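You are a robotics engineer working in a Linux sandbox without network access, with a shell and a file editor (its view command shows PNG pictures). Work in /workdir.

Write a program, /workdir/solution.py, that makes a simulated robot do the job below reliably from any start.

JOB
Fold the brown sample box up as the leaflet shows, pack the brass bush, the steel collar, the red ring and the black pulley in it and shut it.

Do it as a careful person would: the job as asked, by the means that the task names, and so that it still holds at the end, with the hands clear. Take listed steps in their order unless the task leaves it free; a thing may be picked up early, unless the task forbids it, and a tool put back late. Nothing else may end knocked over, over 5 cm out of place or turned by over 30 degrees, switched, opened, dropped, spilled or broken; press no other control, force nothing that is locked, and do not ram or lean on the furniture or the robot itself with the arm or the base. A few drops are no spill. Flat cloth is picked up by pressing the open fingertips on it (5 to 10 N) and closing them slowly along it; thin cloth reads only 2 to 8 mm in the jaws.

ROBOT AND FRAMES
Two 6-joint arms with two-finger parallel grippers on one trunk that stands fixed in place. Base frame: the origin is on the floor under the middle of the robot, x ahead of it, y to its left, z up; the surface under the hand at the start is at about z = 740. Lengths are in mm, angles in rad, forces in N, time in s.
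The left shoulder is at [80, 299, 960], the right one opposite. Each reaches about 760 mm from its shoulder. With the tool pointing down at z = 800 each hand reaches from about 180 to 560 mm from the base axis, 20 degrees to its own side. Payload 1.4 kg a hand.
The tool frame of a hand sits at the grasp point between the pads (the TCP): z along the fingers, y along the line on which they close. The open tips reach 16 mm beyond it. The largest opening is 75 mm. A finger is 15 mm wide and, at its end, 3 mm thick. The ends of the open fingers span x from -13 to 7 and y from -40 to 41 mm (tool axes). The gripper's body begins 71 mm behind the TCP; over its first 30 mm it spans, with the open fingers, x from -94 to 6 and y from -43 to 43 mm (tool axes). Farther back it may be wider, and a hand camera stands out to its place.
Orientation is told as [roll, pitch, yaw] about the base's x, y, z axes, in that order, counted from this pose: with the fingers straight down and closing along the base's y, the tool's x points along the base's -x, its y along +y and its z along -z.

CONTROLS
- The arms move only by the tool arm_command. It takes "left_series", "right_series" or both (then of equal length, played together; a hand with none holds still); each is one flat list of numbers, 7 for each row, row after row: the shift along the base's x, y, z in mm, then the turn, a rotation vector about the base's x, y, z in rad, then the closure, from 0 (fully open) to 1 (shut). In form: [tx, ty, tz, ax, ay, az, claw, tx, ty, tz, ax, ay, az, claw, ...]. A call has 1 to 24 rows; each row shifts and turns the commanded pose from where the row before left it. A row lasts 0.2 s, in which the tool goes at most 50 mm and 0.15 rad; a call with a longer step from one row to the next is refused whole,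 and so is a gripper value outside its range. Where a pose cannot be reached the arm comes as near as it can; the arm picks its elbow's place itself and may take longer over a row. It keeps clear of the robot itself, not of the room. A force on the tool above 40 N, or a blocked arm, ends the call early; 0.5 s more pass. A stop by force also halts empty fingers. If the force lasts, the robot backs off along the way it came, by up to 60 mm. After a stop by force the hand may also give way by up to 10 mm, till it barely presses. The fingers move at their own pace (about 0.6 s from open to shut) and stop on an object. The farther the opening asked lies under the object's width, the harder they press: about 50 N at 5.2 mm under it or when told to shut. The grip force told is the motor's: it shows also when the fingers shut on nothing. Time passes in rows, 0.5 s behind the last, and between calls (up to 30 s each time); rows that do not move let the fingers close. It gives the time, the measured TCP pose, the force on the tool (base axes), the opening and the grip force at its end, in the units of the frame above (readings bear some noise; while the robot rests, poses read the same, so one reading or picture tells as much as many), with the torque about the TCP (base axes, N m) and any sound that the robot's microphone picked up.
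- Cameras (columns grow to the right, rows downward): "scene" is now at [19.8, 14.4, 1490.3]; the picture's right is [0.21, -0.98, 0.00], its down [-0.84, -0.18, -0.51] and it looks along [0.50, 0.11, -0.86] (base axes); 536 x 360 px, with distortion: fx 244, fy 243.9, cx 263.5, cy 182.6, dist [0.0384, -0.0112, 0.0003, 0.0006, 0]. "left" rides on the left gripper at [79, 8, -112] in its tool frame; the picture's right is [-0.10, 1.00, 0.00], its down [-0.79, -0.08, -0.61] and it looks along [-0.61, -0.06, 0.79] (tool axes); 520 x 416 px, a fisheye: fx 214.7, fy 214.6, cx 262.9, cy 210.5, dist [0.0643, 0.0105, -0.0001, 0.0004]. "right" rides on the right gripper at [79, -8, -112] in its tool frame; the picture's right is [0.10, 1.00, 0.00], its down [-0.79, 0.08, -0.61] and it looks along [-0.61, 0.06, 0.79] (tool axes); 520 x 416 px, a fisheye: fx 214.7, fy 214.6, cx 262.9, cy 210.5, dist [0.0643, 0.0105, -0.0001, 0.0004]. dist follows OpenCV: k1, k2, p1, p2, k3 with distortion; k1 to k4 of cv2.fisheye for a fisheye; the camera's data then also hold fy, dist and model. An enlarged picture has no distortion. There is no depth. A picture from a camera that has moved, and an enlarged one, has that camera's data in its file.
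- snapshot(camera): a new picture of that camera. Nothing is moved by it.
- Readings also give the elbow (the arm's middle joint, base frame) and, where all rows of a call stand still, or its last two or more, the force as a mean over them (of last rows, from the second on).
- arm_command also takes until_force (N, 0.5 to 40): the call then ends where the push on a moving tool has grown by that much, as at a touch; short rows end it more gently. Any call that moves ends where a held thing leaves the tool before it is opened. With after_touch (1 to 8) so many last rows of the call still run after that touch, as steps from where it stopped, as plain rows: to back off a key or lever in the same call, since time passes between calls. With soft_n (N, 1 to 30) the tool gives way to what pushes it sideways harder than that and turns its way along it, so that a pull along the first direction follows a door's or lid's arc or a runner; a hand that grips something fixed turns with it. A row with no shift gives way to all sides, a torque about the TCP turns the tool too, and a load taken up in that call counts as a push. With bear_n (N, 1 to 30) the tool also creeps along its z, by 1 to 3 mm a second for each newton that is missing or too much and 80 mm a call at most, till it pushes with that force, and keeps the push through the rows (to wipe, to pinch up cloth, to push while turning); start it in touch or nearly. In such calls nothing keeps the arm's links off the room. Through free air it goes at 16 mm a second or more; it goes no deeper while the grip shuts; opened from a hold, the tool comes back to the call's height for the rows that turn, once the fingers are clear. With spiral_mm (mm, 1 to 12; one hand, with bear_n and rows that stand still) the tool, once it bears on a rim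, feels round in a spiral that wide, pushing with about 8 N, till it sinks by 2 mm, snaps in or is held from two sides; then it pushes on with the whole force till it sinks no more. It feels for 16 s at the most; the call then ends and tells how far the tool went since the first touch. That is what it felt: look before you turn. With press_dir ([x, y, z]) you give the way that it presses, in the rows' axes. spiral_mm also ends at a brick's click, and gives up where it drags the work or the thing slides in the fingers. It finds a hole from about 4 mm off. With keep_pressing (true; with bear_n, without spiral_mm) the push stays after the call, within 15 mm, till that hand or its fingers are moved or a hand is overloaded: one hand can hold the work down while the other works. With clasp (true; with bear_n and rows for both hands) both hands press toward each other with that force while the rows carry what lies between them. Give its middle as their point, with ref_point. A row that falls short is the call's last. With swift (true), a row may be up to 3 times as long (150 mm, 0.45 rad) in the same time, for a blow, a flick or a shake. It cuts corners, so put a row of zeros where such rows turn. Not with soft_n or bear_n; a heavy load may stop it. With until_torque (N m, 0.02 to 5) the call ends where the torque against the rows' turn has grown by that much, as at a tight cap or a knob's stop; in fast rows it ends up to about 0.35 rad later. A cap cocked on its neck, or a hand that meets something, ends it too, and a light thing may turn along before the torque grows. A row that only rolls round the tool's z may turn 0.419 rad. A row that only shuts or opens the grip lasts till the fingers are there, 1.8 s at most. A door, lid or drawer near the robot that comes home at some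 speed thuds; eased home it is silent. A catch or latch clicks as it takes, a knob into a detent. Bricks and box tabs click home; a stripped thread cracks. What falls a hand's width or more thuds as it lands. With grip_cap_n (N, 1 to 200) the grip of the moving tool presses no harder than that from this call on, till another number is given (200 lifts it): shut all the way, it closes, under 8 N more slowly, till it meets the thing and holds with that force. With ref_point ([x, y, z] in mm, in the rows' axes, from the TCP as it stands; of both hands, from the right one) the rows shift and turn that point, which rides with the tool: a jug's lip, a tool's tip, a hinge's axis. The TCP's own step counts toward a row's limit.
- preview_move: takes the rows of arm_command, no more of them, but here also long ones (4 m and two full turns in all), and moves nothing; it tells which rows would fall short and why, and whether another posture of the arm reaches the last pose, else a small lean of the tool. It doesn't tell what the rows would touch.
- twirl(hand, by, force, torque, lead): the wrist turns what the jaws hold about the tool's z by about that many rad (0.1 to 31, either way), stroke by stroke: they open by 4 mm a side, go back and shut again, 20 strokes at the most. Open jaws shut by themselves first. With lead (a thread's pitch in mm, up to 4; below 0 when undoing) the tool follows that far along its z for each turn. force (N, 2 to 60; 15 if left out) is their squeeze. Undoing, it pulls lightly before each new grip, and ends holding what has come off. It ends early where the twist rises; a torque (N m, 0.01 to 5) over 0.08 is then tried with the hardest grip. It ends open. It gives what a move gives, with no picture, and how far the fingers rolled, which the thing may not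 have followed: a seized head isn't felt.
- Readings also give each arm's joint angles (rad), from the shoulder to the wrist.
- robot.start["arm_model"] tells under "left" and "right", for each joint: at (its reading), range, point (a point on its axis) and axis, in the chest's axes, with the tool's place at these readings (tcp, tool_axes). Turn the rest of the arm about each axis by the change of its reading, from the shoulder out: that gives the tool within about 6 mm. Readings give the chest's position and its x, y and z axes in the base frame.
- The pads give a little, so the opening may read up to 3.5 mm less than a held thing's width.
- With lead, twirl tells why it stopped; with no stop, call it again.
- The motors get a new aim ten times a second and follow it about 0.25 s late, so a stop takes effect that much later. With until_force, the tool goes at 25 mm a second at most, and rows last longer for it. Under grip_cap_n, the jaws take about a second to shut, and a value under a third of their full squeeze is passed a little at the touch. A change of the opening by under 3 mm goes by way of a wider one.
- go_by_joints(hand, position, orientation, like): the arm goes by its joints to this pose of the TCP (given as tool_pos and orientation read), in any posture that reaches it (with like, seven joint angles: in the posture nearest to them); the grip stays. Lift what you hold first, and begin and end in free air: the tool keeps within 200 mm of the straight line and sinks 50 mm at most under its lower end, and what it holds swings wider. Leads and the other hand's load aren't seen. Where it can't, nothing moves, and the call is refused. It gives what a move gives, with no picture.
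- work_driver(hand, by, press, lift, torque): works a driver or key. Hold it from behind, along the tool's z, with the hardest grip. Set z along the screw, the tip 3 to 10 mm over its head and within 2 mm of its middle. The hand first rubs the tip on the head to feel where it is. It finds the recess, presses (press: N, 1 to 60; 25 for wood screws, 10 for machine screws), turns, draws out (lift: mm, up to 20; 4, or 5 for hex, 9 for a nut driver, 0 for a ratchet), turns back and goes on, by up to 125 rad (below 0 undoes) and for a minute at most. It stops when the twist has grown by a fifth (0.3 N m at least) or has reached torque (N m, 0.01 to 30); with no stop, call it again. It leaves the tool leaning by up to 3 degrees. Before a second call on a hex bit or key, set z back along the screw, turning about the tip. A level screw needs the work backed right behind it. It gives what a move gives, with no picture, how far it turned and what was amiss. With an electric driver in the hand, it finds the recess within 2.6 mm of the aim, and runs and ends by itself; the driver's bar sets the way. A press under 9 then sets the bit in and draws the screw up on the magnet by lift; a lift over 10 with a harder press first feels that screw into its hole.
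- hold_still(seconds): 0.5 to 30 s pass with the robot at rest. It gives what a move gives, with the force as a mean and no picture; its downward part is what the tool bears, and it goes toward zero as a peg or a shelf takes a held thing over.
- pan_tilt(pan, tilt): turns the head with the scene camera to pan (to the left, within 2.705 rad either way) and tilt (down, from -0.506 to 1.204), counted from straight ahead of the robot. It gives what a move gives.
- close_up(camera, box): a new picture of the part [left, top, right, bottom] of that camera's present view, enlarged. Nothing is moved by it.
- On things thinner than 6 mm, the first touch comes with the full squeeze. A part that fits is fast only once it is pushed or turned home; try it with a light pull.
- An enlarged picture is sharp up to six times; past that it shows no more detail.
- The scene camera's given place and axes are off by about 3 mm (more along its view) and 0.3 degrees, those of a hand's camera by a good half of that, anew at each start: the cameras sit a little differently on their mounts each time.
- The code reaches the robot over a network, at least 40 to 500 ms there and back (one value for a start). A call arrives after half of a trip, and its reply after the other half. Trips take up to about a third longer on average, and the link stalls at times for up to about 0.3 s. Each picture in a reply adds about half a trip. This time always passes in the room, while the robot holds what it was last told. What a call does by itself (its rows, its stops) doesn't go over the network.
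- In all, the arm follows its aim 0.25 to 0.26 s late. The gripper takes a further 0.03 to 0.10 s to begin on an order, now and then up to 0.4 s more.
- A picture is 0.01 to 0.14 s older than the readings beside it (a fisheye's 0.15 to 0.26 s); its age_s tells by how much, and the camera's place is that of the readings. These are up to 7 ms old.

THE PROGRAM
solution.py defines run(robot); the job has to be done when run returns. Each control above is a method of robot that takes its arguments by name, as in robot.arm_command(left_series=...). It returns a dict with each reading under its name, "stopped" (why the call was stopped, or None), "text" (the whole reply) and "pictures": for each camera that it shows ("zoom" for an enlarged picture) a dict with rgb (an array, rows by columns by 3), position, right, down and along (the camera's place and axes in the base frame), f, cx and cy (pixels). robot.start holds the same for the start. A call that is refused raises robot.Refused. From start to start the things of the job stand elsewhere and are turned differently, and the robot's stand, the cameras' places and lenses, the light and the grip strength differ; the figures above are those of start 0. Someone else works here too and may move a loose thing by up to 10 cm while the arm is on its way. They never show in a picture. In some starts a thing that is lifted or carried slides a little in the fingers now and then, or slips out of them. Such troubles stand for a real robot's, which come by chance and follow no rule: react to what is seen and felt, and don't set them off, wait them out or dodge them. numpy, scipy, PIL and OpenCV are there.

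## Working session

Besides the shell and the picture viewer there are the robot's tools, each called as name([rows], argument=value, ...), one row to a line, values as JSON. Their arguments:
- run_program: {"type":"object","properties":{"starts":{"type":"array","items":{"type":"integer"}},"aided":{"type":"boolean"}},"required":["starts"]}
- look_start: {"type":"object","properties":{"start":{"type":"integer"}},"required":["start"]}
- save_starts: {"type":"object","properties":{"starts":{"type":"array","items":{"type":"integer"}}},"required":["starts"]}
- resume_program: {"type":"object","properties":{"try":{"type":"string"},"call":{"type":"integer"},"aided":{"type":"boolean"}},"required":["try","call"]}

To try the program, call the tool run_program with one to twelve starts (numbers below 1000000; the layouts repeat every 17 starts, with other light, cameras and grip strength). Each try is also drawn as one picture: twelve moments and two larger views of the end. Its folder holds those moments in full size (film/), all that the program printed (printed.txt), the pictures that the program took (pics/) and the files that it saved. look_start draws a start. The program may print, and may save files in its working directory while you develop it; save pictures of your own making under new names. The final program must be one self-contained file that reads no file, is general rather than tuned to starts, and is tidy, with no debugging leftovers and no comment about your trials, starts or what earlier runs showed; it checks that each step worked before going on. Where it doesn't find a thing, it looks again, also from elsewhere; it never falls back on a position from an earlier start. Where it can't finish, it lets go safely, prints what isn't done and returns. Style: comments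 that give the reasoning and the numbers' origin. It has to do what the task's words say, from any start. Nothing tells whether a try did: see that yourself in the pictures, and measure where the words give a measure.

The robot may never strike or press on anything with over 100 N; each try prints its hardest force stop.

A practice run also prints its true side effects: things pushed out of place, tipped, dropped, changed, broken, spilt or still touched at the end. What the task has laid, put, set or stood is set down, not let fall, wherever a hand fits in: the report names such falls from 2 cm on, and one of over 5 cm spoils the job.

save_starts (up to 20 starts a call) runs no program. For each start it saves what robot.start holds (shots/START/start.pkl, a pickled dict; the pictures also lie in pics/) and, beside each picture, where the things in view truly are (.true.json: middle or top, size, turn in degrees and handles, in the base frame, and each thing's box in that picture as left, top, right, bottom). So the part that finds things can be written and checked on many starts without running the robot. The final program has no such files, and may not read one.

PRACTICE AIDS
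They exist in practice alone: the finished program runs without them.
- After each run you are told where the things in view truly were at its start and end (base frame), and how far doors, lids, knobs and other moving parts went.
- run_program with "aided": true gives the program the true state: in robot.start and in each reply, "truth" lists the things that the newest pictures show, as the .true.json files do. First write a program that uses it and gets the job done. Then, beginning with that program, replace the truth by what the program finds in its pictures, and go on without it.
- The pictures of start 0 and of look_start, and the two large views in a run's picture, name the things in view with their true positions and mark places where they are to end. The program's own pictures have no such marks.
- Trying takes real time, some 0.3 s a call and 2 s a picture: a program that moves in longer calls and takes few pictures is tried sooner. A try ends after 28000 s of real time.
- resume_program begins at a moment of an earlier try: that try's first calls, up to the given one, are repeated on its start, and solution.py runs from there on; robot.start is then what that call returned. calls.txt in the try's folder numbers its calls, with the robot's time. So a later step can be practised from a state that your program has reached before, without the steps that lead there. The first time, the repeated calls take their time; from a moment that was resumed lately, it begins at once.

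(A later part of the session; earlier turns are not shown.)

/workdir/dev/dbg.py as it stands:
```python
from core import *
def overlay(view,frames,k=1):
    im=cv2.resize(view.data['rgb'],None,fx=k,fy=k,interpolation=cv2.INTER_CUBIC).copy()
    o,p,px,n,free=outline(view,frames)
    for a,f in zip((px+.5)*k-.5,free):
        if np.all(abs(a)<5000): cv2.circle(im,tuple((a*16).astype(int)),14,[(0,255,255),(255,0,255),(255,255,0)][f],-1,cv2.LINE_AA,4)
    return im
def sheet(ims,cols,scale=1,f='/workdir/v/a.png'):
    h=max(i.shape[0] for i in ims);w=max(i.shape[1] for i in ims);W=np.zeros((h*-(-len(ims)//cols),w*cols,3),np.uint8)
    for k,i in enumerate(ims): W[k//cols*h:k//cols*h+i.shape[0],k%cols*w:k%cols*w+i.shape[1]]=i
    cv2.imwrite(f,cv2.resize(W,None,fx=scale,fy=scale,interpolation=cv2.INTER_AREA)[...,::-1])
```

```bash
cd /workdir; cat dev/rig.py; cat dev/lab.py
```

```text
import re
import time
from core import *

# ---------------------------------------------------------------- moving

TIP = np.array([0, 0, 16.])                         # end of the shut fingers, in the tool frame
STIFFNESS = np.array([80, 80, 80, 10, 10, 10]) * 1e3  # N mm per rad, from how far a pushing arm trails its aim
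DOWN = np.diag([-1., 1, -1])                        # tool axes with the fingers straight down


class Trouble(Exception):
    """A move or a step did not go as planned."""


def leaning(yaw, lean=0, toward=0):
    """Tool turned by yaw about the vertical, its body then leant toward a compass direction (all degrees)."""
    return from_vector(rad(lean) * turn(Z, rad(toward)) @ Y) @ turn(Z, rad(yaw)) @ DOWN


class Rig:
    """The robot, with what has been seen of its errors and of the box."""

    def __init__(self, robot):
        self.robot, self.reply = robot, robot.start
        chest = np.array(robot.start['chest position'])
        self.chains = {h: Chain(robot.start['arm_model'][h], chest) for h in HANDS}
        self.box = Tracker(self.chains)
        self.sent = {h: read_pose(self.reply, h) for h in HANDS}
        self.opening = {h: 75. for h in HANDS}
        self.lag = {h: np.zeros(6) for h in HANDS}
        self.clicks = 0

    def call(self, name, **arguments):
        try:
            reply = getattr(self.robot, name)(**arguments)
        except self.robot.Refused as refusal:
            raise Trouble(str(refusal))
        self.reply = {**self.reply, **reply}
        self.clicks += sum(line.count('click') for line in re.findall(r'heard:.*', reply['text']))
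        return reply

    def joints(self, hand):
        read = np.array(self.reply[hand + '_joint angles'])[Chain.USED]
        return self.chains[hand].inverse(*read_pose(self.reply, hand), read)[0]

    def width(self, hand):
        return self.reply[hand + '_grip_width']

    def where(self, hand, at=TIP):
        """True place of a point of the tool, and the tool's true axes."""
        p, R = self.chains[hand].forward(self.joints(hand) + self.box.offsets(hand))[:2]
        return p + R @ at, R

    def picture(self, camera):
        # A hand camera's picture is up to 0.26 s old: it must not date from the end of the last move.
        time.sleep(0.3)
        picture = self.call('snapshot', camera=camera)['pictures'][camera]
        return self.box.view(picture, camera, self.joints(camera) if camera in HANDS else None)

    def look(self, camera):
        """Bring the box up to date from a new picture; the head camera helps where a hand's has lost it."""
        for eye in (camera, 'scene', camera):
            if self.box.follow(self.picture(eye)) and eye == camera:
                return
        raise Trouble('the box is not recognised')

    def solve(self, hand, point, R, at=TIP):
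        """True joint angles that put the tool point `at` on `point`; None where there are none."""
        now = self.joints(hand)
        for seed in (now, np.r_[now[:5], 0]):
            q, miss = self.chains[hand].inverse(point - R @ at, R, seed, self.box.offsets(hand))
            if miss < 1:
                return q

    def reaches(self, hand, poses, spare=0.06):
        """Whether all (point, R) are within reach with `spare` rad left in each joint for sag and pushing."""
        low, high = self.chains[hand].range.T + self.box.offsets(hand)
        solutions = (self.solve(hand, *pose) for pose in poses)
        return all(q is not None and (q > low + spare).all() and (q < high - spare).all() for q in solutions)

    def aim(self, hand, point, R, at=TIP, force=None, moment=0, opening=None):
        """The pose to send so that the tool point `at` truly comes to `point` and exerts a force (N) and a
        moment (N mm) there: the joints are springs, so each is sent its torque's worth beyond the place."""
        chain, q = self.chains[hand], self.solve(hand, point, R, at)
        if q is None:
            raise Trouble(f'the {hand} hand does not reach {np.round(point)}')
        if force is not None:
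            points, axes = chain.forward(q)[2:]
            q = q + (axes * (np.cross(point - points, force) + moment)).sum(1) / STIFFNESS
        return *chain.forward(q - self.box.offsets(hand) + self.lag[hand])[:2], opening

    def rows(self, hand, way, step, spin):
        (p, R), opening, rows = self.sent[hand], self.opening[hand], []
        for p1, R1, opening1 in way:
            opening1 = opening if opening1 is None else opening1
            swing = to_vector(R1 @ R.T)
            n = int(max(1, np.ceil(np.linalg.norm(p1 - p) / step), np.ceil(np.linalg.norm(swing) / spin)))
            # The fingers open in step with the way, but shut in one go: only that gives their full squeeze.
            first = min(opening1, max(opening, self.width(hand))) if opening1 > opening else opening1
            rows += [[*(p1 - p) / n, *swing / n, 1 - w / 75] for w in np.linspace(first, opening1, n + 1)[1:]]
            p, R, opening = p1, R1, opening1
        return rows

    def move(self, ways, step=45, spin=0.14, **options):
        """Send each hand along its way, a list of aims, by at most `step` mm and `spin` rad a row."""
        series = {h: self.rows(h, way, step, spin) for h, way in ways.items()}
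        count = max(map(len, series.values()))
        for rows in series.values():
            rows += [[0] * 6 + rows[-1][6:]] * (count - len(rows))
        for first in range(0, count, 24):
            part = {h: np.array(rows[first:first + 24]) for h, rows in series.items()}
            reply = self.call('arm_command', **{h + '_series': rows.ravel().tolist() for h, rows in part.items()},
                              **options)
            for h, rows in part.items():
                p, R = self.sent[h]
                for row in rows:
                    p, R = p + row[:3], from_vector(row[3:6]) @ R
                self.sent[h], self.opening[h] = (p, R), 75 * (1 - rows[-1, 6])
            if 'commanded pose is now the measured' in reply['text']:
                # A stop takes the load off both arms; one that only holds the work down has to bear on it again.
                idle = {h: [(*self.sent[h], None)] for h in HANDS if h not in ways}
                self.sent = {h: read_pose(reply, h) for h in HANDS}
                if idle:
                    self.move(idle, step=6)
            short = np.array(re.findall(r'short by ([\d.]+) mm and ([\d.]+) rad', reply['text']) or [[0, 0]], float)
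            if reply['stopped'] or (short.max(0) > [2, 0.12]).any():
                raise Trouble(reply['stopped'] or 'a pose was out of reach')

    def push(self, hand, way, **options):
        """A move on which card may spring out of the jaws: that stops the robot, but here it is no loss."""
        for _ in range(4):
            try:
                return self.move({hand: way}, **options)
            except Trouble as trouble:
                if 'left the tool' not in str(trouble):
                    raise
                way = way[-1:]

    def wait(self, seconds):
        self.call('hold_still', seconds=seconds)

    def grip(self, hand, opening, **options):
        self.move({hand: [(*self.sent[hand], opening)]}, **options)

    def route(self, hand, point, R, at=TIP, opening=None, clear=70):
        """Aims that take the hand up till its tips are `clear` mm over the bench, across and down to a pose.
        The way across is straight in the joints, so that no joint meets its end on it."""
        chain = self.chains[hand]

        def raised(p, R):
            return p + Z * max(0, TABLE + clear - (p + R @ TIP)[2]), R

        goal = self.aim(hand, point, R, at, opening=opening)
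        first = chain.inverse(*raised(*self.sent[hand]), self.joints(hand))[0]
        last = chain.inverse(*raised(*goal[:2]), self.solve(hand, point, R, at))[0]
        count = int(abs(last - first).max() / 0.4) + 2
        way = [(*raised(*chain.forward(q)[:2]), None) for q in np.linspace(first, last, count)]
        # The goal is repeated for two rows, in which the arm comes to rest.
        return way[:-1] + [(*way[-1][:2], opening)] + [goal] * 3

    def learn_lag(self, hand):
        """In free air the gap between the aim and the reading is sag and friction; later aims allow for it."""
        q = self.joints(hand)
        self.lag[hand] = self.chains[hand].inverse(*self.sent[hand], q)[0] - q

    def travel(self, hand, point, R, at=TIP, opening=None, clear=70):
        self.move({hand: self.route(hand, point, R, at, opening, clear)}, grip_cap_n=200)
        self.learn_lag(hand)

    def settle(self, hand, point, R, at=TIP, within=1.5, tries=2):
        """Go the last bit to a pose in free air and work off what sag and friction leave of the way."""
        for _ in range(tries):
            self.move({hand: [self.aim(hand, point, R, at)] * 2}, step=15)
            self.learn_lag(hand)
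            if np.linalg.norm(self.where(hand, at)[0] - point) < within:
                break
"""Development wrapper: log, truth, overlays, resume."""
import pickle, glob, os, time, traceback
import rig as _rig
from rig import *
from dbg import overlay
np.set_printoptions(precision=1,suppress=True,linewidth=200)
LOG=open('log.txt','w')
def log(*a): print(*a,file=LOG,flush=True)
SHORT={'right side':'side+','left side':'side-','right front ear':'front ear+','left front ear':'front ear-','right back ear':'back ear+','left back ear':'back ear-','front wall':'front','wall top':'top','inner wall':'inner','back wall':'back','lid':'lid','lid flap':'flap','right lid wing':'wing+','left lid wing':'wing-'}
AB={n:''.join(w[0] for w in n.split())+(n[-1] if n[-1] in '+-' else n[1]) for n in HINGES}
START=int(os.getcwd().split('start')[-1]) if 'start' in os.getcwd() else -1
CUR=[None];_follow=Tracker.follow
def follow(box,view):
    r=_follow(box,view);s=CUR[0]
    if s: cv2.imwrite(f'ov{s.n:03d}.png',overlay(view,box.frames())[...,::-1]);log('  look',view.camera,'%.2f %d d%d'%box.share,s.state())
    return r
Tracker.follow=follow
class Lab(Rig):
    def __init__(s,robot):
        s.clicks=0;s.truth={};s.n=0;s.rec=[];s.np=0;s.resumed=False
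        if robot.start['t']>0.5:
            r=robot.start;best=(1e9,)
            for f in sorted(glob.glob(f'/workdir/runs/*start{START}/state.pkl'))[-40:]:
                fh=open(f,'rb')
                while True:
                    try: key,blob=pickle.load(fh)
                    except Exception: break
                    d=abs(r['t']-key[0])*.05+sum(np.linalg.norm(np.array(r[h+'_tool_pos'])-k) for h,k in zip(HANDS,key[1:]))
                    if d<=best[0]+1e-9: best=(d,blob,f)
            s.__dict__.update(pickle.loads(best[1]));s.robot=robot;s.reply={**s.reply,**r};s.resumed=True;s.box.__dict__.setdefault('casts',{c:np.array([v,0]) for c,v in s.box.__dict__.get('grey',{}).items()});log('resumed',round(best[0],2),best[2],'call',s.n)
        else: Rig.__init__(s,robot)
        s.note(robot.start)
    def note(s,r):
        for t in r.get('truth',[]): s.truth[t['name']]=t
        now={t['name']:t for t in r.get('truth',[])}
        if now: s.fresh=set(now)
        if 'brown sample box lid' in now and 'brown sample box' in now and 'brown sample box back wall' not in now:
            d=np.array(now['brown sample box lid']['pivot'])-now['brown sample box']['centre'];n='brown sample box back wall'
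            s.truth[n]={'now':deg(np.arctan2(d[2]-125*np.sin(rad(now['brown sample box']['tilt'])),np.hypot(*d[:2])-76.5))};s.fresh.add(n)
    def save(s):
        s.job={k:v for k,v in s.jobref.__dict__.items() if k not in('rig','box')};d={k:v for k,v in s.__dict__.items() if k not in('robot','reply','jobref')};d['reply']={k:v for k,v in s.reply.items() if k not in('pictures','truth','text')}
        with open('state.pkl','ab') as f: pickle.dump(((s.reply['t'],*[np.array(s.reply[h+'_tool_pos']) for h in HANDS]),pickle.dumps(d)),f)
    def call(s,name,**k):
        s.save()
        r=Rig.call(s,name,**k);s.n+=1;s.note(r)
        if name in('arm_command','hold_still'):
            extra=[l for l in r['text'].split('\n') if l and not l.startswith(('t:','left_','right_','chest','head','left joints','right joints','stops so far'))]
            if extra: log('   >',s.n,' | '.join(extra)[:220])
        return r
    def ta(s): return {SHORT[n[17:]]:t['now'] for n,t in s.truth.items() if 'now' in t and n[17:] in SHORT}
    def tpose(s):
        b=s.truth['brown sample box'];return np.array([*b['centre'][:2],rad(b['yaw'])])
    def state(s):
        p=s.box.pose;ta=s.ta();A=s.box.angles;o=f"#{s.n} t{s.reply['t']:.0f} box {p[0]:.0f},{p[1]:.0f},{deg(p[2])%360:.0f}"
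        if 'brown sample box' in s.truth:
            b=s.truth['brown sample box'];o+=f" (true {b['centre'][0]:.0f},{b['centre'][1]:.0f},{b['yaw']%360:.0f} z{b['centre'][2]-740:.0f} tilt{b['tilt']})"
        return o+' '+' '.join(f"{AB[n]}={A[n]:.0f}"+(f"({ta[n]:.0f})" if n in ta else '') for n in HINGES if abs(A[n])>2 or abs(ta.get(n,0))>2)
    def picture(s,camera):
        view=Rig.picture(s,camera)
        pickle.dump((view.data,camera,view.q,s.box.x,s.box.P,s.box.casts,{**s.ta(),**{n:s.truth[n] for n in PARTS if n in s.fresh}}),open(f'view{s.n:03d}.pkl','wb'))
        cv2.imwrite(f'ov{s.n:03d}.png',view.data['rgb'][...,::-1]);CUR[0]=s;return view
    def report(s,h,name,tag):
        r=s.reply;ta={SHORT[n[17:]]:t['now'] for n,t in s.truth.items() if 'now' in t and n[17:] in SHORT and n in s.fresh};log('   ',s.n,tag,name,'w%.1f g%.0f'%(s.width(h),r[h+'_grip_force']),'F',np.array(r[h+'_force']),'M',np.array(r[h+'_moment'])*10,' '.join(f'{AB[n]}={a:.1f}' for n,a in ta.items() if abs(a)>2 and name in PANELS and (n==name or n in ancestry(name) or name in ancestry(n) or name=='front' and n[:4] in('side','fron') or name=="lid" and n[:4]!="fron" and n not in("top","inner"))))
    def say(s,t): log('  !!',s.n,t)
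    def note_part(s,name,p,cam):
        t=s.truth.get(name)
        log('   ',s.n,'part',name,cam,p if p is None else p-TABLE*Z,'err',None if p is None or t is None else (p-t['centre'])[:2],'true z',t and (t['centre'][2]-740,t['tilt']))
    def snap(s,camera,box=None):
        picture=(s.call('snapshot',camera=camera)['pictures'][camera] if box is None else s.call('close_up',camera=camera,box=box)['pictures']['zoom'])
        cv2.imwrite(f'ov{s.n:03d}.png',picture['rgb'][...,::-1])
def guarded(f):
    def run(robot):
        from shut import Job
        g=Lab(robot);job=Job(g)
        if g.resumed: job.__dict__.update(g.job);job.rig=g;job.box=g.box
        g.jobref=job
        try: f(g,job)
        except Exception: log(''.join(l+'\n' for l in traceback.format_exc().split('\n')[-14:] if '^^' not in l and '~~' not in l))
        g.save();log('END',g.state())
    return run
```

```bash
cd /workdir; sed -n 1,290p dev/steps.py
```

```text
from rig import *

# ---------------------------------------------------------------- folding

KEPT, MOST = 0.56, 77.0   # a crease keeps this share of a fold held for some seconds, and at most this angle
CREASE_MOMENT = 250.0     # N mm that a long crease resists with


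def polar(r, degrees):
    return r * np.array([np.cos(rad(degrees)), np.sin(rad(degrees))])


class Crease:
    """The upright plane across a crease whose parent lies on the bench, and a gripper that closes within it.

    Points are (outward, up) from the crease. The gripper's tilt is in degrees, body inward positive. The hand
    camera is on the side `camera` along the crease, and the body may be pitched that way to gain reach.
    """

    def __init__(self, rig, name, camera, along=0, pitch=0):
        panel, (R, t) = PANELS[name], rig.box.frames()['floor']
        self.out, self.axis, self.width = R @ panel.out, R @ panel.axis, panel.width
        x = self.axis * np.sign(self.axis @ camera)
        self.origin = R @ panel.at + t + along * x
        self.upright = turn(np.cross(Z, x), rad(pitch)) @ np.c_[x, np.cross(-Z, x), -Z]
        self.outer = np.sign(self.upright[:, 1] @ self.out)
        self.corner = 6 * min(1, pitch / 5)

    def point(self, outward, up):
        return self.origin + outward * self.out + up * Z

    def way(self, outward, up):
        return outward * self.out + up * Z

    def tool(self, tilt):
        return turn(self.axis, rad(tilt)) @ self.upright

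    def tip(self, outward):
        """The lowest corner of a fingertip that is so far outward of the gripper's middle."""
        return np.array([self.corner, self.outer * outward, 16])


class Folder:
    def __init__(self, rig):
        self.rig, self.box = rig, rig.box
        self.held_down = False

    def find_box(self):
        rig, box = self.rig, self.box
        views = [box.view(rig.reply['pictures']['scene'], 'scene')]
        box.search(views[0], (410, 0), 240, rad(np.arange(0, 360, 8)))
        box.fit(views[0], (6, 4, 3, 2))
        for hand in HANDS:
            views.append(box.view(rig.reply['pictures'][hand], hand, rig.joints(hand)))
            box.fit(views[-1])
        lid_right = np.cos(box.pose[2]) < 0
        self.lead, self.rear = HANDS if lid_right else HANDS[::-1]
        self.far, self.near = '-+' if lid_right else '+-'
        grid = np.mgrid[150:500:2, -800:801:8, :1].transpose(1, 2, 3, 0)[:, :, 0] + TABLE * Z
        bench = np.array([np.nan_to_num(view.sample(view.tint, view.project(grid))) < -0.18 for view in views])
        self.edge = grid[np.argmax(bench[0][:, 50:151].mean(1) > 0.25), 0, 0]
        self.ends = grid[0, bench.any(0)[85:].mean(0) > 0.5, 1][[0, -1]]
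        self.station = np.array([max(self.edge + 88, 385.), 125 if lid_right else -125, np.pi if lid_right else 0])

    @staticmethod
    def own(hand):
        return Y if hand == 'left' else -Y

    def on_box(self, u, v, z, pose=None):
        pose = self.box.pose if pose is None else pose
        return np.array([*pose[:2], TABLE]) + turn(Z, pose[2]) @ [u, v, z]

    def park(self, *hands):
        self.rig.move({h: self.rig.route(h, 290 * X + 320 * self.own(h) + 900 * Z, DOWN, clear=130) for h in hands})

    def gap(self):
        """Shift and turn from the box's place to the station."""
        gap = self.station - self.box.pose
        return np.r_[gap[:2], (gap[2] + np.pi) % (2 * np.pi) - np.pi]

    def drag(self):
        rig, box = self.rig, self.box
        u = np.clip((390 - box.pose[0]) / np.cos(box.pose[2]), -55, 55) * (box.angles['side' + self.near] < 15)
        spots = {self.lead: (u, -140 if box.angles['front'] < 15 else 25), self.rear: (u, 230)}
        tools = {h: leaning(0, 25, 90 * self.own(h)[1]) for h in HANDS}

        def aims(z, pose=None, force=None):
            return {h: rig.aim(h, self.on_box(*spots[h], z, pose), tools[h], force=force and force(h)) for h in HANDS}

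        for _ in range(3):
            before = box.pose.copy()
            rig.move({h: rig.route(h, self.on_box(*spots[h], 30), tools[h], opening=0) for h in HANDS})
            for h in (self.lead, self.rear):
                rig.learn_lag(h)
                rig.look(h)
            if np.hypot(*(box.pose - before)[:2]) < 20:
                break
        rig.move({h: [a] for h, a in aims(12).items()}, step=12)
        rig.move({h: [a] for h, a in aims(3, force=lambda h: -6 * Z).items()}, step=4)
        for _ in range(3):
            start, gap = box.pose.copy(), self.gap()
            if np.hypot(*gap[:2]) < 9 and abs(gap[2]) < 0.035:
                break
            before = sum(rig.where(h)[0] for h in HANDS), rig.where('left')[0] - rig.where('right')[0]
            way = [aims(3, start + gap * k, lambda h: 3.3 * unit(self.on_box(*spots[h], 0, self.station)
                                                                 - self.on_box(*spots[h], 0)) - 6 * Z)
                   for k in np.linspace(0, 1, 5)]
            rig.move({h: [a[h] for a in way] for h in HANDS}, step=15)
            line = rig.where('left')[0] - rig.where('right')[0]
            spin = np.arctan2(np.cross(before[1], line)[2], before[1] @ line)
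            middle = sum(rig.where(h)[0] for h in HANDS) / 2
            centre = middle + turn(Z, spin) @ (self.on_box(0, 0, 0) - before[0] / 2)
            box.forget(np.arange(3), [*centre[:2], start[2] + spin], [6, 6, 0.03])
            rig.look(self.lead)
        rig.move({h: [aims(3, force=lambda h: -3 * Z)[h], aims(50)[h]] for h in HANDS}, step=15)
        box.loosen(15, 0.03)

    def across(self, hand, name, poses, along=0):
        """The way of standing over a crease that reaches all (outward, up, tilt) with the least pitch."""
        lengthwise = name[-1] in '+-'
        # At the front the fingers' broad backs have to clear the ears, which takes some pitch.
        pitches = (0, 10, 20, 30, 38)[2 * (name == 'inner'):]
        # The box wanders by a centimetre or so under the hand, and may be brought back to the station.
        for shifts in ([-12 * X, 12 * X, self.gap() * [1, 1, 0]], [-4 * X, 4 * X], [0 * X]):
            for pitch in pitches:
                how = dict(camera=self.own(hand) if lengthwise else -X, along=along, pitch=pitch)
                c = Crease(self.rig, name, **how)
                if self.rig.reaches(hand, ((c.point(r, z) + shift, c.tool(tilt)) for r, z, tilt in poses for shift in shifts)):
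                    return how
        raise Trouble(f'the {hand} hand does not reach the {name}')

    def bend(self, name):
        angles = self.box.angles
        return angles[name] + (angles['top'] if name == 'inner' else 0)

    @staticmethod
    def span(name):
        """From the crease to the free edge; the inner wall is taken between its tabs."""
        return 47 if name == 'inner' else PANELS[name].width

    def expect(self, name, angle, spread=10):
        if name == 'inner':
            # Of the two creases beside the narrow top strip, the inner one takes nearly all of a fold.
            self.box.set_angle('top', angle / 8, 3)
            angle *= 7 / 8
        self.box.set_angle(name, angle, spread)
        self.box.loosen(5, 0.03)

    def roll(self, hand, name, along=0, tilts=(16, 48), goal=44):
        """Fold a panel up with one hand: one fingertip holds the parent down, the other pad squeezes the
        panel's edge, and the hand rocks over the first tip. Each stroke starts from what the last one left."""
        rig, rest, width = self.rig, max(0, self.bend(name)), self.span(name)
        flat = rest < 4
        if flat:
            # The pad has only the card's 3 mm to bite on: it takes a hard squeeze, and a short stroke.
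            inside, strokes, tilt, press, squeeze = min(66 - width, 22), 1, tilts[0], 23, 15 - 2 * (name == 'inner')
        else:
            inside, strokes, tilt, press, squeeze = 5 + 6 * (name == 'inner'), 3, tilts[1], 13, 12
        opening = inside + width + 9
        hover = polar(width, rest)[1] + 22
        how = self.across(hand, name, [(20, max(hover, 60), -3), (20, 0, -3), (-5, 10, tilt)], along)
        c = Crease(rig, name, **how)
        rig.travel(hand, c.point(-inside, hover), c.tool(-3), c.tip(-opening / 2), opening)
        rig.look(hand)
        if abs(self.bend(name) - rest) > 6 or flat and self.bend(name) > 6:
            return
        c = Crease(rig, name, **how)

        def on_tip(a, w, press=0, moment=0, up=1.5, opening=None):
            return rig.aim(hand, c.point(-inside, up), c.tool(a), c.tip(-w / 2), -press * Z, moment * c.axis, opening)

        def squeezed(a):
            """Opening and fold at a tilt, with the edge sticking to the pad."""
            meets = np.arcsin(min(1, (inside * np.sin(rad(a)) + polar(width, rest)[1] + 3) / width))
            return inside * np.cos(rad(a)) + width * np.cos(meets), a + deg(meets)

        rig.settle(hand, c.point(-inside, 10), c.tool(-3), c.tip(-opening / 2))
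        rig.move({hand: [on_tip(-3, opening, 4, -100)]}, step=3)
        for _ in range(strokes):
            span = squeezed(-3)[0]
            rig.move({hand: [on_tip(-3, opening, 8, -100)]}, step=20)
            # A moment brings the outer tip down on the bench too; it is eased till that tip slides to the edge.
            for moment in (-650, -300, 0, 250) if flat else (-100,):
                rig.move({hand: [on_tip(-3, span, min(press, 20), moment)]}, step=20)
                rig.grip(hand, span - 8 if flat else 0, grip_cap_n=10)
                rig.report(hand, name, 'shut')
                if rig.width(hand) < span + 2:
                    break
            if rig.width(hand) < 15:
                rest = max(rest, goal + 5)
                break
            way = [on_tip(-3, span, press, max(moment, -200) * flat, opening=0)] * (1 + 2 * flat)
            way += [on_tip(a, squeezed(a)[0], press, CREASE_MOMENT) for a in np.linspace(0, tilt, 5)[1:]]
            try:
                rig.move({hand: way}, step=15, spin=0.05 if flat else 0.1, grip_cap_n=squeeze)
                rig.wait(1.5 if flat else 2)
            except Trouble:
                break
            rig.report(hand, name, 'held')
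            slipped = rig.width(hand) < 15
            rest = max(rest, KEPT * squeezed(tilt * (0.5 if slipped and flat else 1))[1] - 3)
            rig.move({hand: [on_tip(tilt, rig.width(hand), 8, CREASE_MOMENT / 2),
                             on_tip(0.8 * tilt, opening, 8, opening=opening)]}, step=25)
            if rest > goal:
                break
        rig.grip(hand, opening)
        rig.move({hand: [on_tip(0.3 * tilt, opening, up=12), on_tip(0, opening, up=60)]}, step=25)
        self.expect(name, rest)
        rig.look(hand)

    def take_hold(self, hand, name, how, tilt):
        """Straddle a raised panel and shut on it, which brings it into line with the fingers.
        Returns how far from the crease the fingertips hold it; None if a close look finds it too low."""
        rig, width = self.rig, self.span(name)

        def plan():
            level, out = polar(width, 90 + tilt - self.bend(name))
            r = max(level - 19, 12, (out + 8) * np.tan(rad(-tilt)))
            return level, r, r * out / level - 12, out + 6

        def pose(r, out):
            c = Crease(rig, name, **how)
            return c.point(*(polar(r, 90 + tilt) + polar(out, tilt))), c.tool(tilt), c.tip(0)

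        level, r, inner, outer = plan()
        opening = outer - inner + 4
        rig.travel(hand, *pose(level + 20, outer - opening / 2), opening)
        rig.look(hand)
        level, r, inner, outer = plan()
        if level - r < 9:
            return None
        middle = outer - opening / 2
        rig.settle(hand, *pose(level + 5, middle), tries=1)
        rig.move({hand: [rig.aim(hand, *pose(r, middle))]}, step=8)
        # The edge rises as the panel comes into line and takes the pad along: shut by steps, and rise with it.
        rise = 0.6 * (width - level)
        rig.push(hand, [rig.aim(hand, *pose(r + rise * k ** 2, middle * (1 - k)), opening=opening * (1 - k) + 4 * k)
                        for k in np.linspace(0, 1, 7)[1:]], step=8)
        rig.report(hand, name, 'caught')
        rig.push(hand, [(*rig.sent[hand], 0)])
        rig.report(hand, name, 'pinched')
        if not 1 < rig.width(hand) < 6:
            raise Trouble(f'the {name} is not flat between the fingers')
        return r + rise

    def overfold(self, hand, name, along=0, top=139):
        rig = self.rig
        how = self.across(hand, name, [(25, 60, 0), (-15, 15, top - 90)], along)
        r = self.take_hold(hand, name, how, 0)
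        if r is None:
            return
        # Held by a panel, the box goes where the hand goes: back to the station, if it has wandered.
        self.box.forget(np.arange(3), self.box.pose + self.gap(), [4, 4, 0.02])
        c = Crease(rig, name, **how)

        def at(angle, load, r=r):
            return rig.aim(hand, c.point(*polar(r, angle)), c.tool(angle - 90), c.tip(0), -4 * load * Z,
                           CREASE_MOMENT * load * c.axis)

        rig.push(hand, [at(90, 0)], step=6, spin=0.04)
        rig.move({hand: [at(a, 1) for a in np.linspace(90, top, 4)]}, step=15, spin=0.1)
        rig.wait(3)
        rig.report(hand, name, 'over')
        rig.move({hand: [at(110, 0.6), at(90, 0.3)]}, step=20)
        rig.grip(hand, 40)
        rig.move({hand: [at(90, 0, 70)]}, step=20)
        self.expect(name, MOST)
        rig.look(hand)

    def stand_up(self, hand, name, along=0):
        for _ in range(8):
            if self.bend(name) > 72:
                return
            (self.roll if self.bend(name) < 38 else self.overfold)(hand, name, along)
        raise Trouble(f'the {name} does not stay up')

    def raise_front(self):
        rig, hand = self.rig, self.lead
        how = self.across(hand, 'inner', [(45, 25, -45), (-60, 75, 35), (-35, 47, 45)])
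        for _ in range(8):
            if self.bend('inner') < 17:
                self.roll(hand, 'inner', 0, (36, 40), 20)
            elif r := self.take_hold(hand, 'inner', how, -45):
                break
        else:
            raise Trouble('the inner wall does not come up')
        c = Crease(rig, 'front', **how)

        def at(front, top, inner, force=0, heading=0, r=r):
            place = polar(48.5, front) + polar(6, front + top) + polar(r, front + top + inner)
```

```bash
cd /workdir; sed -n 291,530p dev/steps.py
```

```text
            return rig.aim(hand, c.point(*place), c.tool(front + top + inner - 90), c.tip(0),
                           c.way(*polar(force, heading)), -55 * (force > 0) * c.axis)

        rig.move({hand: [at(f, 14, 31 - f / 8, 5, f + 90) for f in np.linspace(8, 76, 6)]}, step=15)
        rig.report(hand, 'front', 'up r%.0f' % r)
        rig.wait(2)
        rig.move({hand: [at(55, 20, 20, 2, 150)] + [at(28, top, 20, 11, 212) for top in (25, 40, 55, 70, 90)]},
                 step=8, spin=0.1)
        rig.report(hand, 'front', 'top')
        rig.wait(3)
        rig.move({hand: [at(34, 65, 20, 4, 215), at(40, 42, 20)]}, step=12)
        rig.grip(hand, 45)
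        rig.move({hand: [at(40, 42, 20, r=75)]}, step=20)
        self.believe(front=(40, 10), top=(50, 10), inner=(12, 2))
        rig.look(hand)

    def believe(self, **angles):
        for name, (angle, spread) in angles.items():
            self.box.set_angle(name, angle, spread)
        self.box.loosen(5, 0.03)

    def roll_in(self):
        rig, hand = self.rig, self.lead
        how = self.across(hand, 'front', [(75, 70, -30), (10, 55, -30), (-3, 5, 0)])
        c = Crease(rig, 'front', **how)
        front, top, inner = (self.box.angles[name] for name in ('front', 'top', 'inner'))

        def on_wall(front, heading):
            return polar(48.5, front) + polar(6, heading - inner) + polar(32, heading) + polar(1.5, heading - 90)

        def press(*way, tilt=-30, opening=62):
            """Lead the inner fingertip through (outward, up, outward force, upward force); tells its height."""
            tip = c.tip(-opening / 2)
            rig.push(hand, [rig.aim(hand, c.point(*p[:2]), c.tool(tilt), tip, c.way(*p[2:]), 0, opening) for p in way],
                     step=6, spin=0.08)
            rig.report(hand, 'front', '%s %s' % (np.round(way[-1]), ((rig.where(hand, tip)[0] - c.origin) @ np.c_[c.out, Z]).round()))
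            return (rig.where(hand, tip)[0] - c.origin)[2]

        rig.travel(hand, c.point(*on_wall(front - 12, front - 12 + top + inner)), c.tool(-30), c.tip(-31), 62, 130)
        rig.look(hand)
        c = Crease(rig, 'front', **how)
        press((*on_wall(front, front + top + inner + 8), -1, -1), (*on_wall(60, 142), -2, -3), (*on_wall(74, 160), -2, -4))
        press((-34, 55, -2, -5))
        for load in (15, 18, 21, 24, 0):
            if not load:
                raise Trouble('the inner wall does not go down over the ears')
            press((-34, 52, 0, -load))
            press(*[(v, 48, 2, -load) for v in (-28, -21, -14)])
            press((-14, 48, 0, -6), (-24, 48, -2, -6), (-35, 52, -2, -5))
            if press((-35, 52, 0, -10)) < 43:
                break
        for dip, slack in ((35, 14), (45, 6), (55, 3)):
            tip = np.array([-5, 49.5]) + polar(33, 180 + dip) + polar(1.5, 90 + dip)
            line = np.array([2 + slack, min(30, tip[1])]) - tip
            press((*tip, 0, -4), tilt=deg(np.arctan2(line[1], line[0])), opening=np.hypot(*line))
        for _ in range(4):
            load = 4
            for _ in range(4):
                above = press((-24, 12, 0, -load), tilt=0, opening=28) - 13
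                load += np.clip(0.4 * above, -4, 3)
                if abs(above) < 3.5:
                    break
            if self.seat_tabs(c):
                break
        else:
            raise Trouble('the tabs do not click into their slots')
        rig.push(hand, [rig.aim(hand, c.point(-3, 90), c.tool(0))], step=20)
        for name in ('front', 'side+', 'side-', 'front ear+', 'front ear-'):
            self.box.set_angle(name, 89.5, 1)
        self.believe(top=(80, 1), inner=(100, 1))
        rig.look(hand)

    def seat_tabs(self, c):
        """Squeeze the foot of the double wall shut, then slide the pads down it under a lighter squeeze."""
        rig, hand, clicks = self.rig, self.lead, self.rig.clicks
        rig.push(hand, [rig.aim(hand, c.point(-3, 12), c.tool(0), opening=0)], step=5)
        rig.push(hand, [(*rig.sent[hand], 0)])
        rig.report(hand, 'front', 'low %s' % ((rig.where(hand)[0] - c.origin) @ np.c_[c.out, Z]).round())
        place = rig.where(hand)[0]
        for force in (8, 20, 26, 30, 33):
            if rig.clicks > clicks or rig.width(hand) > 11:
                break
            rig.push(hand, [rig.aim(hand, place, c.tool(0), force=-force * Z)], step=8, grip_cap_n=20)
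            rig.wait(1)
            rig.report(hand, 'front', 'drag %d %.1f' % (force, (rig.where(hand)[0] - c.origin)[2]))
        rig.push(hand, [rig.aim(hand, rig.where(hand)[0], c.tool(0), force=-2 * Z)], step=15)
        rig.push(hand, [rig.aim(hand, c.point(-8, 14), c.tool(0), opening=28)], step=3, grip_cap_n=200)
        return rig.clicks > clicks

    def hold_down(self, v=240, force=16):
        rig, hand = self.rig, self.rear
        if self.held_down:
            return
        R = leaning(0, 25, 90 * self.own(hand)[1])
        rig.travel(hand, self.on_box(0, v, 30), R, opening=0)
        rig.look(hand)
        spot = self.on_box(0, v, 3)
        rig.move({hand: [rig.aim(hand, spot + 9 * Z, R)]}, step=12)
        rig.move({hand: [rig.aim(hand, spot, R, force=-4 * Z)]}, step=4)
        rig.move({hand: [rig.aim(hand, spot, R, force=-force * Z)]}, step=12)
        self.held_down = True

    def let_go(self, hand):
        self.held_down = False
        point, R = self.rig.where(hand)
        self.rig.move({hand: [self.rig.aim(hand, point, R, force=-3 * Z), self.rig.aim(hand, point + 40 * Z, R)]},
                      step=20)

    def fold_ear(self, hand, name, top=138):
        """Pinch an ear from above and turn it about its crease. A push would only lean the side wall over."""
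        rig, ear, side = self.rig, PANELS[name], PANELS[name].parent
        sign = np.sign(ear.at[0])

        def grasp(angle, lean=90, up=0):
            """Fingertips 18 mm down the ear and 35 mm from its crease; the camera swings by the robot's side."""
            R, t = self.box.frames(**{name: angle, side: lean})[name]
            x = unit(R @ ear.out * [1, 1, 0]) * (1 if name[-1] == self.far else -1)
            point = R @ [sign * 119.5, ear.at[1] + 35 * ear.out[1], 0] + t + up * Z
            return point, turn(Z, rad(10 * twist * (angle < 10))) @ np.c_[x, np.cross(-Z, x), -Z]

        twist = np.sign((self.box.frames()[name][0] @ ear.axis)[2])
        start, lean = self.box.angles[name], self.box.angles[side]
        rig.travel(hand, *grasp(start, lean, 45), opening=40, clear=80)
        rig.look(hand)
        start, lean = self.box.angles[name], self.box.angles[side]
        rig.settle(hand, *grasp(start, lean, 26), tries=1)
        rig.move({hand: [rig.aim(hand, *grasp(start, lean))]}, step=10)
        rig.move({hand: [rig.aim(hand, *grasp(max(start, 10)), opening=0)]}, step=4)
        rig.grip(hand, 0)
        rig.report(hand, name, 'pinched')
        if rig.width(hand) < 1:
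            raise Trouble(f'the {name} is not between the fingers')
        rig.move({hand: [rig.aim(hand, *grasp(a)) for a in np.linspace(max(start, 10), top, 10)]}, step=12)
        rig.report(hand, name, 'turned')
        rig.wait(2.5)
        rig.report(hand, name, 'held')
        rig.move({hand: [rig.aim(hand, *grasp(a)) for a in np.linspace(top, 80, 4)]}, step=15)
        rig.grip(hand, 30)
        rig.move({hand: [rig.aim(hand, *grasp(80, 85, 50))]}, step=15)
        self.box.set_angle(name, MOST, 6)
        self.box.set_angle(side, lean, 4)
        self.box.loosen(4, 0.03)
        rig.look(hand)

    def over_floor(self, swung):
        """The lead hand's tool over the floor: at 0 it closes along the back crease with its camera to the front,
        at 1 it has swung round a quarter turn and leans out of the lid's way."""
        front = deg(self.box.pose[2]) - 90
        side = self.own(self.lead)[1]
        return (turn(Y, rad(-12 * swung)) @ leaning(front - 180 + side * 90 * swung, 15 + 25 * swung, front))

    def hold_ears(self):
        """The back ears spring out over the back wall and would wedge it. The lead hand's open fingers draw both
        in, and their tips then stand on the floor, which holds the box down as well."""
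        rig, hand = self.rig, self.lead
        rig.travel(hand, self.on_box(0, 108, 70), self.over_floor(0), opening=75, clear=80)
        rig.look(hand)
        R = self.over_floor(0)
        rig.settle(hand, self.on_box(0, 110, 50), R, tries=1)
        rig.settle(hand, self.on_box(0, 110, 13 + 33 * np.tan(rad(self.box.angles['back']))), R, tries=1)
        rig.settle(hand, self.on_box(0, 52, 13), R)
        rig.report(hand, 'lid', 'drawn')
        spot = self.on_box(0, 52, 3)
        rig.move({hand: [rig.aim(hand, spot, R, force=-4 * Z)]}, step=4)
        rig.move({hand: [rig.aim(hand, spot, R, force=-12 * Z)]}, step=10)

    def lift_lid(self):
        rig, hand = self.rig, self.rear
        how = self.across(hand, 'flap', [(0, 25, 0), (-60, 140, 25)])
        r = self.take_hold(hand, 'flap', how, 0)
        c = Crease(rig, 'back', **how)

        def at(back, lid, flap, outward=0, up=0, r=r):
            place = polar(48.5, back) + polar(143, back + lid) + polar(r, back + lid + flap)
            return rig.aim(hand, c.point(*place), c.tool(back + lid + flap - 90), c.tip(0), c.way(outward, up))

        rig.push(hand, [at(0, 0, 90, 2, -6)], step=8)
        self.hold_ears()
        for b, l, f in ((3, 3, 85), (12, 8, 78), (22, 10, 74), (33, 10, 72)):
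            rig.move({hand: [at(b, l, f, *(polar(2, b + l) + polar(2, b + l + 90)))]}, step=12, spin=0.1)
            rig.report(hand, 'lid', 'lift %d' % b)
        rig.wait(2)
        rig.move({hand: [at(22, 6, 76), at(14, 3, 80)]}, step=15)
        rig.grip(hand, 40)
        rig.move({hand: [at(14, 3, 80, r=70)]}, step=20)
        self.believe(back=(13, 5), lid=(4, 4), **{'back ear' + k: (112, 6) for k in '+-'})
        rig.look(hand)

    def on_lid(self, c, back, lid, r=128, off=0, force=0):
        """Aim for the rear hand's shut fingertips on the lid's outer face, r from its crease."""
        place = polar(48.5, back) + polar(r, back + lid) + polar(3 + off, back + lid - 90)
        # Under a low lid the fingers' sloping back carries its corner, so the tips stay that much below it.
        place += polar((143 - r) * np.tan(rad(max(0, 50 - back - lid))), back + lid - 90)
        return c.point(*place), c.tool(-50), TIP, c.way(*polar(force, back + lid + 80))

    def raise_back(self):
        rig, hand = self.rig, self.rear
        c, back, lid = Crease(rig, 'back', -X), self.box.angles['back'], self.box.angles['lid']
        if back + lid < 8:
            raise Trouble('the lid does not stay off the bench')
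        corner = polar(48.5, back) + polar(143, back + lid)
        rig.travel(hand, c.point(*(corner + [30, -10])), c.tool(-50), opening=0, clear=corner[1] + 60)
        rig.move({hand: [rig.aim(hand, *self.on_lid(c, back, lid, off=3))]}, step=12)
        for b in np.linspace(back, 48, 4)[1:]:
            rig.move({hand: [rig.aim(hand, *self.on_lid(c, b, lid + 6, force=2))]}, step=15)
            rig.report(hand, 'lid', 'up %.0f' % b)
        lead = self.lead
        spot = rig.where(lead)[0]
        rig.move({lead: [rig.aim(lead, spot, self.over_floor(0), force=-10 * Z, opening=0)]})
        rig.grip(lead, 0)
        rig.move({lead: [rig.aim(lead, spot, self.over_floor(k), force=-10 * Z) for k in np.linspace(0, 1, 7)]})
        rig.report(lead, 'lid', 'swung')
        for b in (60, 72, 84):
            rig.move({hand: [rig.aim(hand, *self.on_lid(c, b, lid + 8, force=2))]}, step=15)
            rig.report(hand, 'lid', 'up %.0f' % b)
        rig.wait(2)
        rig.move({hand: [rig.aim(hand, *self.on_lid(c, b, lid, off=off)) for b, off in ((75, 0), (60, 0), (45, 10), (42, 40))]},
                 step=25)
        self.believe(back=(40, 6), lid=(1, 2), **{'back ear' + k: (85, 3) for k in '+-'})
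        self.park(hand)
        rig.look('scene')

    def centre_box(self):
        """The lead hand, still on the floor, slides the box to where both hands reach into it, and lets go."""
        rig, hand = self.rig, self.lead
        point, R = rig.where(hand)
        shift = np.r_[self.station[0] - self.box.pose[0], -self.box.pose[1], 0]
        rig.move({hand: [rig.aim(hand, point + k * shift, R, force=2.5 * unit(shift) - 7 * Z) for k in (0, 0.5, 1)]}, step=15)
        self.box.forget(np.arange(2), self.box.pose[:2] + (rig.where(hand)[0] - point)[:2], [5, 5])
        self.box.loosen(0, 0.08)
        self.let_go(hand)
        self.park(hand)
        rig.look('scene')
```

```bash
cd /workdir; cat dev/parts.py
```

```text
from steps import *

# ---------------------------------------------------------------- packing

UPRIGHT = 10   # degrees that the hand leans toward its camera when it sets a part into the box


class Packer(Folder):
    def __init__(self, rig):
        super().__init__(rig)
        self.places = {}

    def packed(self, name):
        return name in self.places and self.places[name][2] > TABLE + 1

    def others(self, name):
        return [place for other, place in self.places.items() if other != name]

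    def spot_part(self, view, name, centre, reach):
        """Look for a part in a picture, on the bench or, where `centre` lies on it, on the box's floor."""
        rig, taken = self.rig, self.others(name)
        for hand in HANDS:
            # A hand camera is a black lump of the pulley's size.
            ray = rig.where(hand, np.array([88, 0, -120.]))[0] - view.eye
            if hand != view.camera and ray[2] < 0:
                taken += [view.eye + ray * (z - view.eye[2]) / ray[2] * [1, 1, 0] + Z * (TABLE - view.eye[2])
                          for z in (TABLE - 10, TABLE + 30)]
        place, sure = find_part(view, name, centre, reach, taken)
        rig.say('%s %.2f' % (name, sure))
        # In the box the walls and the other parts hide a good share of the rim.
        found = sure > (0.6 if centre[2] > TABLE + 1 else 0.8)
        if found:
            self.places[name] = place
        return found

    def survey(self, names):
        """Find parts with the hands drawn back; for those that are hidden, look from other places too."""
        rig = self.rig
        for name in names:
            self.places.pop(name, None)

        def search(view, centre, reach):
            for name in names:
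                if name not in self.places:
                    self.spot_part(view, name, centre, reach)
                    rig.note_part(name, self.places.get(name), view.camera)
            return all(name in self.places for name in names)

        for x, y, lean in ((340, 300, 40), (290, 320, 0), (340, 180, 40), (340, 400, 30)):
            rig.move({h: rig.route(h, x * X + y * self.own(h) + 920 * Z, leaning(0, lean, 180), opening=75, clear=175)
                      for h in HANDS}, grip_cap_n=200)
            for camera in ('scene', *HANDS):
                view = rig.picture(camera)
                self.box.follow(view)
                centre = (self.edge + 230) * X + (0 if camera == 'scene' else 290 * self.own(camera)) + TABLE * Z
                if search(view, centre, (240, 620 if camera == 'scene' else 340)):
                    return
            if lean == 0 and self.box.angles['front'] > 80 and search(self.peer_in(), self.on_box(0, 0, CARD), (70, 55)):
                return
        raise Trouble('not found: ' + ', '.join(name for name in names if name not in self.places))

    def peer_in(self):
        """A picture from straight over the open box."""
        rig, hand = self.rig, self.lead
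        side = self.own(hand)
        rig.travel(hand, self.on_box(0, 0, 75) - 45 * side, leaning(-90 * side[1], 15, 90 * side[1]), opening=75, clear=130)
        view = rig.picture(hand)
        self.box.follow(view)
        return view

    @staticmethod
    def hand_for(place):
        return 'left' if place[1] > 0 else 'right'

    def crowding(self, name, place, R):
        """By how many mm the open gripper, as a row of balls, would run into the card, the other parts, the
        leaflet at the back of the bench, the robot's plate or the wall beside the bench."""
        y = PARTS[name][0] + 12
        balls = np.array([(0, y, 8, 8), (0, -y, 8, 8), (-12, y + 9, -25, 20), (-12, -y - 9, -25, 20), (-20, 28, -68, 30),
                          (-20, -28, -68, 30), (-70, 0, -75, 32), (84, 0, -112, 26)])
        at, size = place + (balls[:, :3] - TIP) @ R.T, balls[:, 3]
        card = np.concatenate([PANELS[n].face @ A.T + t for n, (A, t) in self.box.frames().items()])
        things = np.array([place + 1000 * Z, *card[card[:, 2] > TABLE + 10]])
        gaps = [cKDTree(things).query(at)[0] - 5, at[:, 0] - 180, at[:, 1] - self.ends[0] + 30,
                np.where(at[:, 2] > TABLE + 45, self.edge + 335 + 0.3 * (at[:, 2] - TABLE) - at[:, 0], 99)]
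        gaps += [np.linalg.norm(at - other - 4 * Z, axis=1) - 25 for other in self.others(name)]
        return (size - np.array(gaps)).clip(0).max(1).sum()

    def approach(self, name, place, leans=(UPRIGHT, 20, 30, 40, 48)):
        """The lean and the tool's axes for a part at a place: as upright, and as straight out from the arm's
        foot, as reach and room allow. Also tells what it lacks in room."""
        hand = self.hand_for(place)
        out = place - self.rig.chains[hand].point[0]
        heading, options = deg(np.arctan2(out[1], out[0])), []
        for lean in leans:
            for swing in (0, 30, -30, 60, -60, 90, -90):
                R = leaning(heading + swing, lean, heading + swing + 180)
                crowding = self.crowding(name, place, R)
                options.append((crowding + lean / 2 + abs(swing) / 30 + 30 * (lean > 40), lean, R, crowding))
        for _, lean, R, crowding in sorted(options, key=lambda option: option[0]):
            if self.rig.reaches(hand, [(place, R), (place + 60 * Z, R)]):
                return lean, R, crowding
        return None, None, np.inf

    def in_the_way(self):
        """Points that the blank passes on its way to the station, and where the hands work at its two ends."""
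        blank = np.concatenate([np.r_[p.rim, p.face[::4]] for p in PANELS.values()])
        poses = [self.box.pose + k * self.gap() for k in np.linspace(0, 1, 9)]
        ends = [self.on_box(u, v, 0, self.station) for u in (-45, 0, 45) for v in (-215, 350)]
        return np.concatenate([blank @ turn(Z, pose[2]).T + [*pose[:2], TABLE] for pose in poses] + [ends])

    def handy(self, name, place, busy):
        """Whether a part can wait at this place till it is packed: out of the work, and beyond the raised lid."""
        lean, _, crowding = self.approach(name, place) if abs(place[1]) > 315 else (None, None, 0)
        return lean == UPRIGHT and crowding < 6 and np.linalg.norm(busy - place, axis=1).min() > 58

    def waiting_place(self, name, hand, lean, busy):
        """The nearest handy place on a hand's side of the bench, and the tool's axes for it."""
        side = self.own(hand)
        grid = [x * X + y * side + TABLE * Z for x in np.arange(self.edge + 60, 500, 20) for y in range(345, 540, 15)]
        for place in sorted(grid, key=lambda place: np.linalg.norm(place[:2] - [380, 350 * side[1]])):
            if (self.ends[0] + 60 < place[1] < self.ends[1] - 60 and np.linalg.norm(busy - place, axis=1).min() > 70
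                    and all(np.linalg.norm(other - place) > 85 for other in self.others(name))
                    and self.handy(name, place, busy)):
                _, R, crowding = self.approach(name, place, [lean])
                if crowding < 10:
                    return place, R
        raise Trouble(f'there is no room to set the {name} aside')

    def clearance(self, hand):
        """How high a hand carries its fingertips: over the parts, the walls, or the raised lid."""
        return 55 if self.box.angles['front'] < 80 else 85 if hand == self.lead else 175

    def pick(self, name):
        """Take a part from the bench; returns the hand and its lean."""
        rig, (radius, _, level, width) = self.rig, PARTS[name]
        for _ in range(5):
            place = self.places[name]
            hand, (lean, R, _) = self.hand_for(place), self.approach(name, place)
            if self.packed(name) or lean is None:
                raise Trouble(f'the {name} is out of reach')
            at = TIP + lean / 12 * X
            rig.travel(hand, place + 50 * Z, R, at, min(75, 2 * radius + 24), self.clearance(hand))
            if not self.spot_part(rig.picture(hand), name, place, (130, 130)):
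                raise Trouble(f'the {name} is not where it was')
            rig.note_part(name, self.places[name], hand)
            if np.linalg.norm(self.places[name] - place) < 15:
                break
        else:
            raise Trouble(f'the {name} keeps moving')
        # Touching the bench beside the part tells the fingertips' true height.
        place = self.places[name]
        rig.settle(hand, place + 27 * Z, R, at, tries=1)
        rig.move({hand: [rig.aim(hand, place + 11 * Z, R, at)]}, step=8)
        rig.move({hand: [rig.aim(hand, place, R, at, -3.5 * Z)]}, step=4)
        ground = rig.where(hand, at)[0][2] - TABLE
        rig.report(hand, name, 'ground %.1f' % ground)
        if ground > 12:
            raise Trouble(f'the fingers have landed on the {name}')
        rig.settle(hand, place + (ground + level) * Z, R, at)
        rig.grip(hand, 0)
        rig.report(hand, name, 'gripped')
        if not width - 6 < rig.width(hand) < 2 * radius + 3:
            raise Trouble(f'the {name} is not between the fingers')
        return hand, lean

    def put(self, hand, name, place, R, lean):
        """Lower the held part till it stands, let go of it and see where it is."""
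        rig, at, place = self.rig, TIP + lean / 12 * X, place + PARTS[name][2] * Z
        if rig.width(hand) < 15:
            raise Trouble(f'the {name} has slipped out')
        rig.settle(hand, place + 28 * Z, R, at, tries=1)
        rig.move({hand: [rig.aim(hand, place + 11 * Z, R, at)]}, step=8)
        rig.move({hand: [rig.aim(hand, place, R, at, -4 * Z)]}, step=4)
        rig.report(hand, name, 'set %.1f' % (rig.where(hand, at)[0] - place)[2])
        opening = rig.width(hand) + 12
        rig.push(hand, [rig.aim(hand, place, R, at, -1 * Z), rig.aim(hand, place, R, at, opening=opening)], step=8)
        rig.move({hand: [rig.aim(hand, place + 25 * Z, R, at), rig.aim(hand, place + 70 * Z, R, at)] }, step=15)
        self.places[name] = place - PARTS[name][2] * Z
        rig.wait(0.5)
        if not self.spot_part(rig.picture(hand), name, self.places[name], (30, 30)):
            raise Trouble(f'the {name} is not where it was put')
        rig.note_part(name, self.places[name], hand)

    def set_aside(self, name, hand, lean, busy):
        place, R = self.waiting_place(name, hand, lean, busy)
        self.rig.travel(hand, place + 45 * Z, R, clear=min(self.clearance(hand), 85))
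        self.put(hand, name, place, R, lean)

    def recover(self):
        """After a mishap with a part: set down whatever is held, open the hands and draw them up."""
        rig = self.rig
        for hand in HANDS:
            point, R = rig.where(hand)
            if rig.opening[hand] < 5 and rig.width(hand) > 15:
                try:
                    rig.move({hand: [rig.aim(hand, point * [1, 1, 0] + TABLE * Z, R, force=-2 * Z)]}, step=5, until_force=12)
                except Trouble:
                    pass
                rig.grip(hand, min(75, rig.width(hand) + 12))
            if point[2] < TABLE + 80 and rig.width(hand) > 15:
                rig.push(hand, [rig.aim(hand, point * [1, 1, 0] + (TABLE + 80) * Z, R)], step=15)

    def clear_bench(self):
        """Move the parts that lie in the blank's way, or too far out to be packed in one go, to handy places."""
        self.survey(PARTS)
        for _ in range(10):
            busy = self.in_the_way()
            awkward = [name for name, place in self.places.items() if not self.handy(name, place, busy)]
            if not awkward:
                return
            name = min(awkward, key=lambda name: self.places[name][0])
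            try:
                self.set_aside(name, *self.pick(name), busy)
            except Trouble as trouble:
                self.rig.say(trouble)
                self.recover()
                self.survey([name])
        raise Trouble('the parts cannot be cleared out of the way')

    def berth(self, name, hand):
        """The free place on the box's floor, in the hand's own row if it can be, that leaves the most room."""
        row = -31 if hand == self.lead else 31
        spots = [(u, v) for v in (row, -row) for u in (33, -33)] + [(u, v) for u in range(-44, 45, 11) for v in (-40, 0, 40)]
        for room in (58, 50, 0):
            for u, v in spots:
                if all(np.linalg.norm(other - self.on_box(u, v, CARD)) > room for other in self.others(name)):
                    return u, v

    def stow(self, name, hand):
        rig, (u, v) = self.rig, self.berth(name, hand)

        def tool():
            yaw = deg(self.box.pose[2]) % 180 - 180 * (deg(self.box.pose[2]) % 180 > 90) - 90 * self.own(hand)[1]
            return leaning(yaw, UPRIGHT, yaw + 180)

        if hand == self.rear:
            rig.travel(hand, self.on_box(u, 170, 175), tool(), clear=175)
        rig.travel(hand, self.on_box(u, v, 85), tool(), clear=85)
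        rig.look(hand)
        rig.settle(hand, self.on_box(u, v, 65), tool(), tries=1)
        self.put(hand, name, self.on_box(u, v, CARD), tool(), UPRIGHT)

    def pack(self):
        rig = self.rig
        for _ in range(16):
            loose = [name for name in PARTS if not self.packed(name)]
            if not loose:
                return
            name = min(loose, key=lambda name: (self.hand_for(self.places[name]) == self.rear, self.places[name][0]))
            try:
                hand, lean = self.pick(name)
                if lean == UPRIGHT:
                    self.stow(name, hand)
                    self.withdraw(hand)
                else:
                    self.set_aside(name, hand, lean, self.on_box(0, 0, 0)[None])
            except Trouble as trouble:
                rig.say(trouble)
                self.recover()
                self.survey([name])
        raise Trouble('not packed: ' + ', '.join(loose))

    def withdraw(self, hand):
        rig = self.rig
        if hand == self.rear:
            rig.move({hand: [rig.aim(hand, self.on_box(0, 170, 175), rig.where(hand)[1])]})
        else:
            self.park(hand)
```

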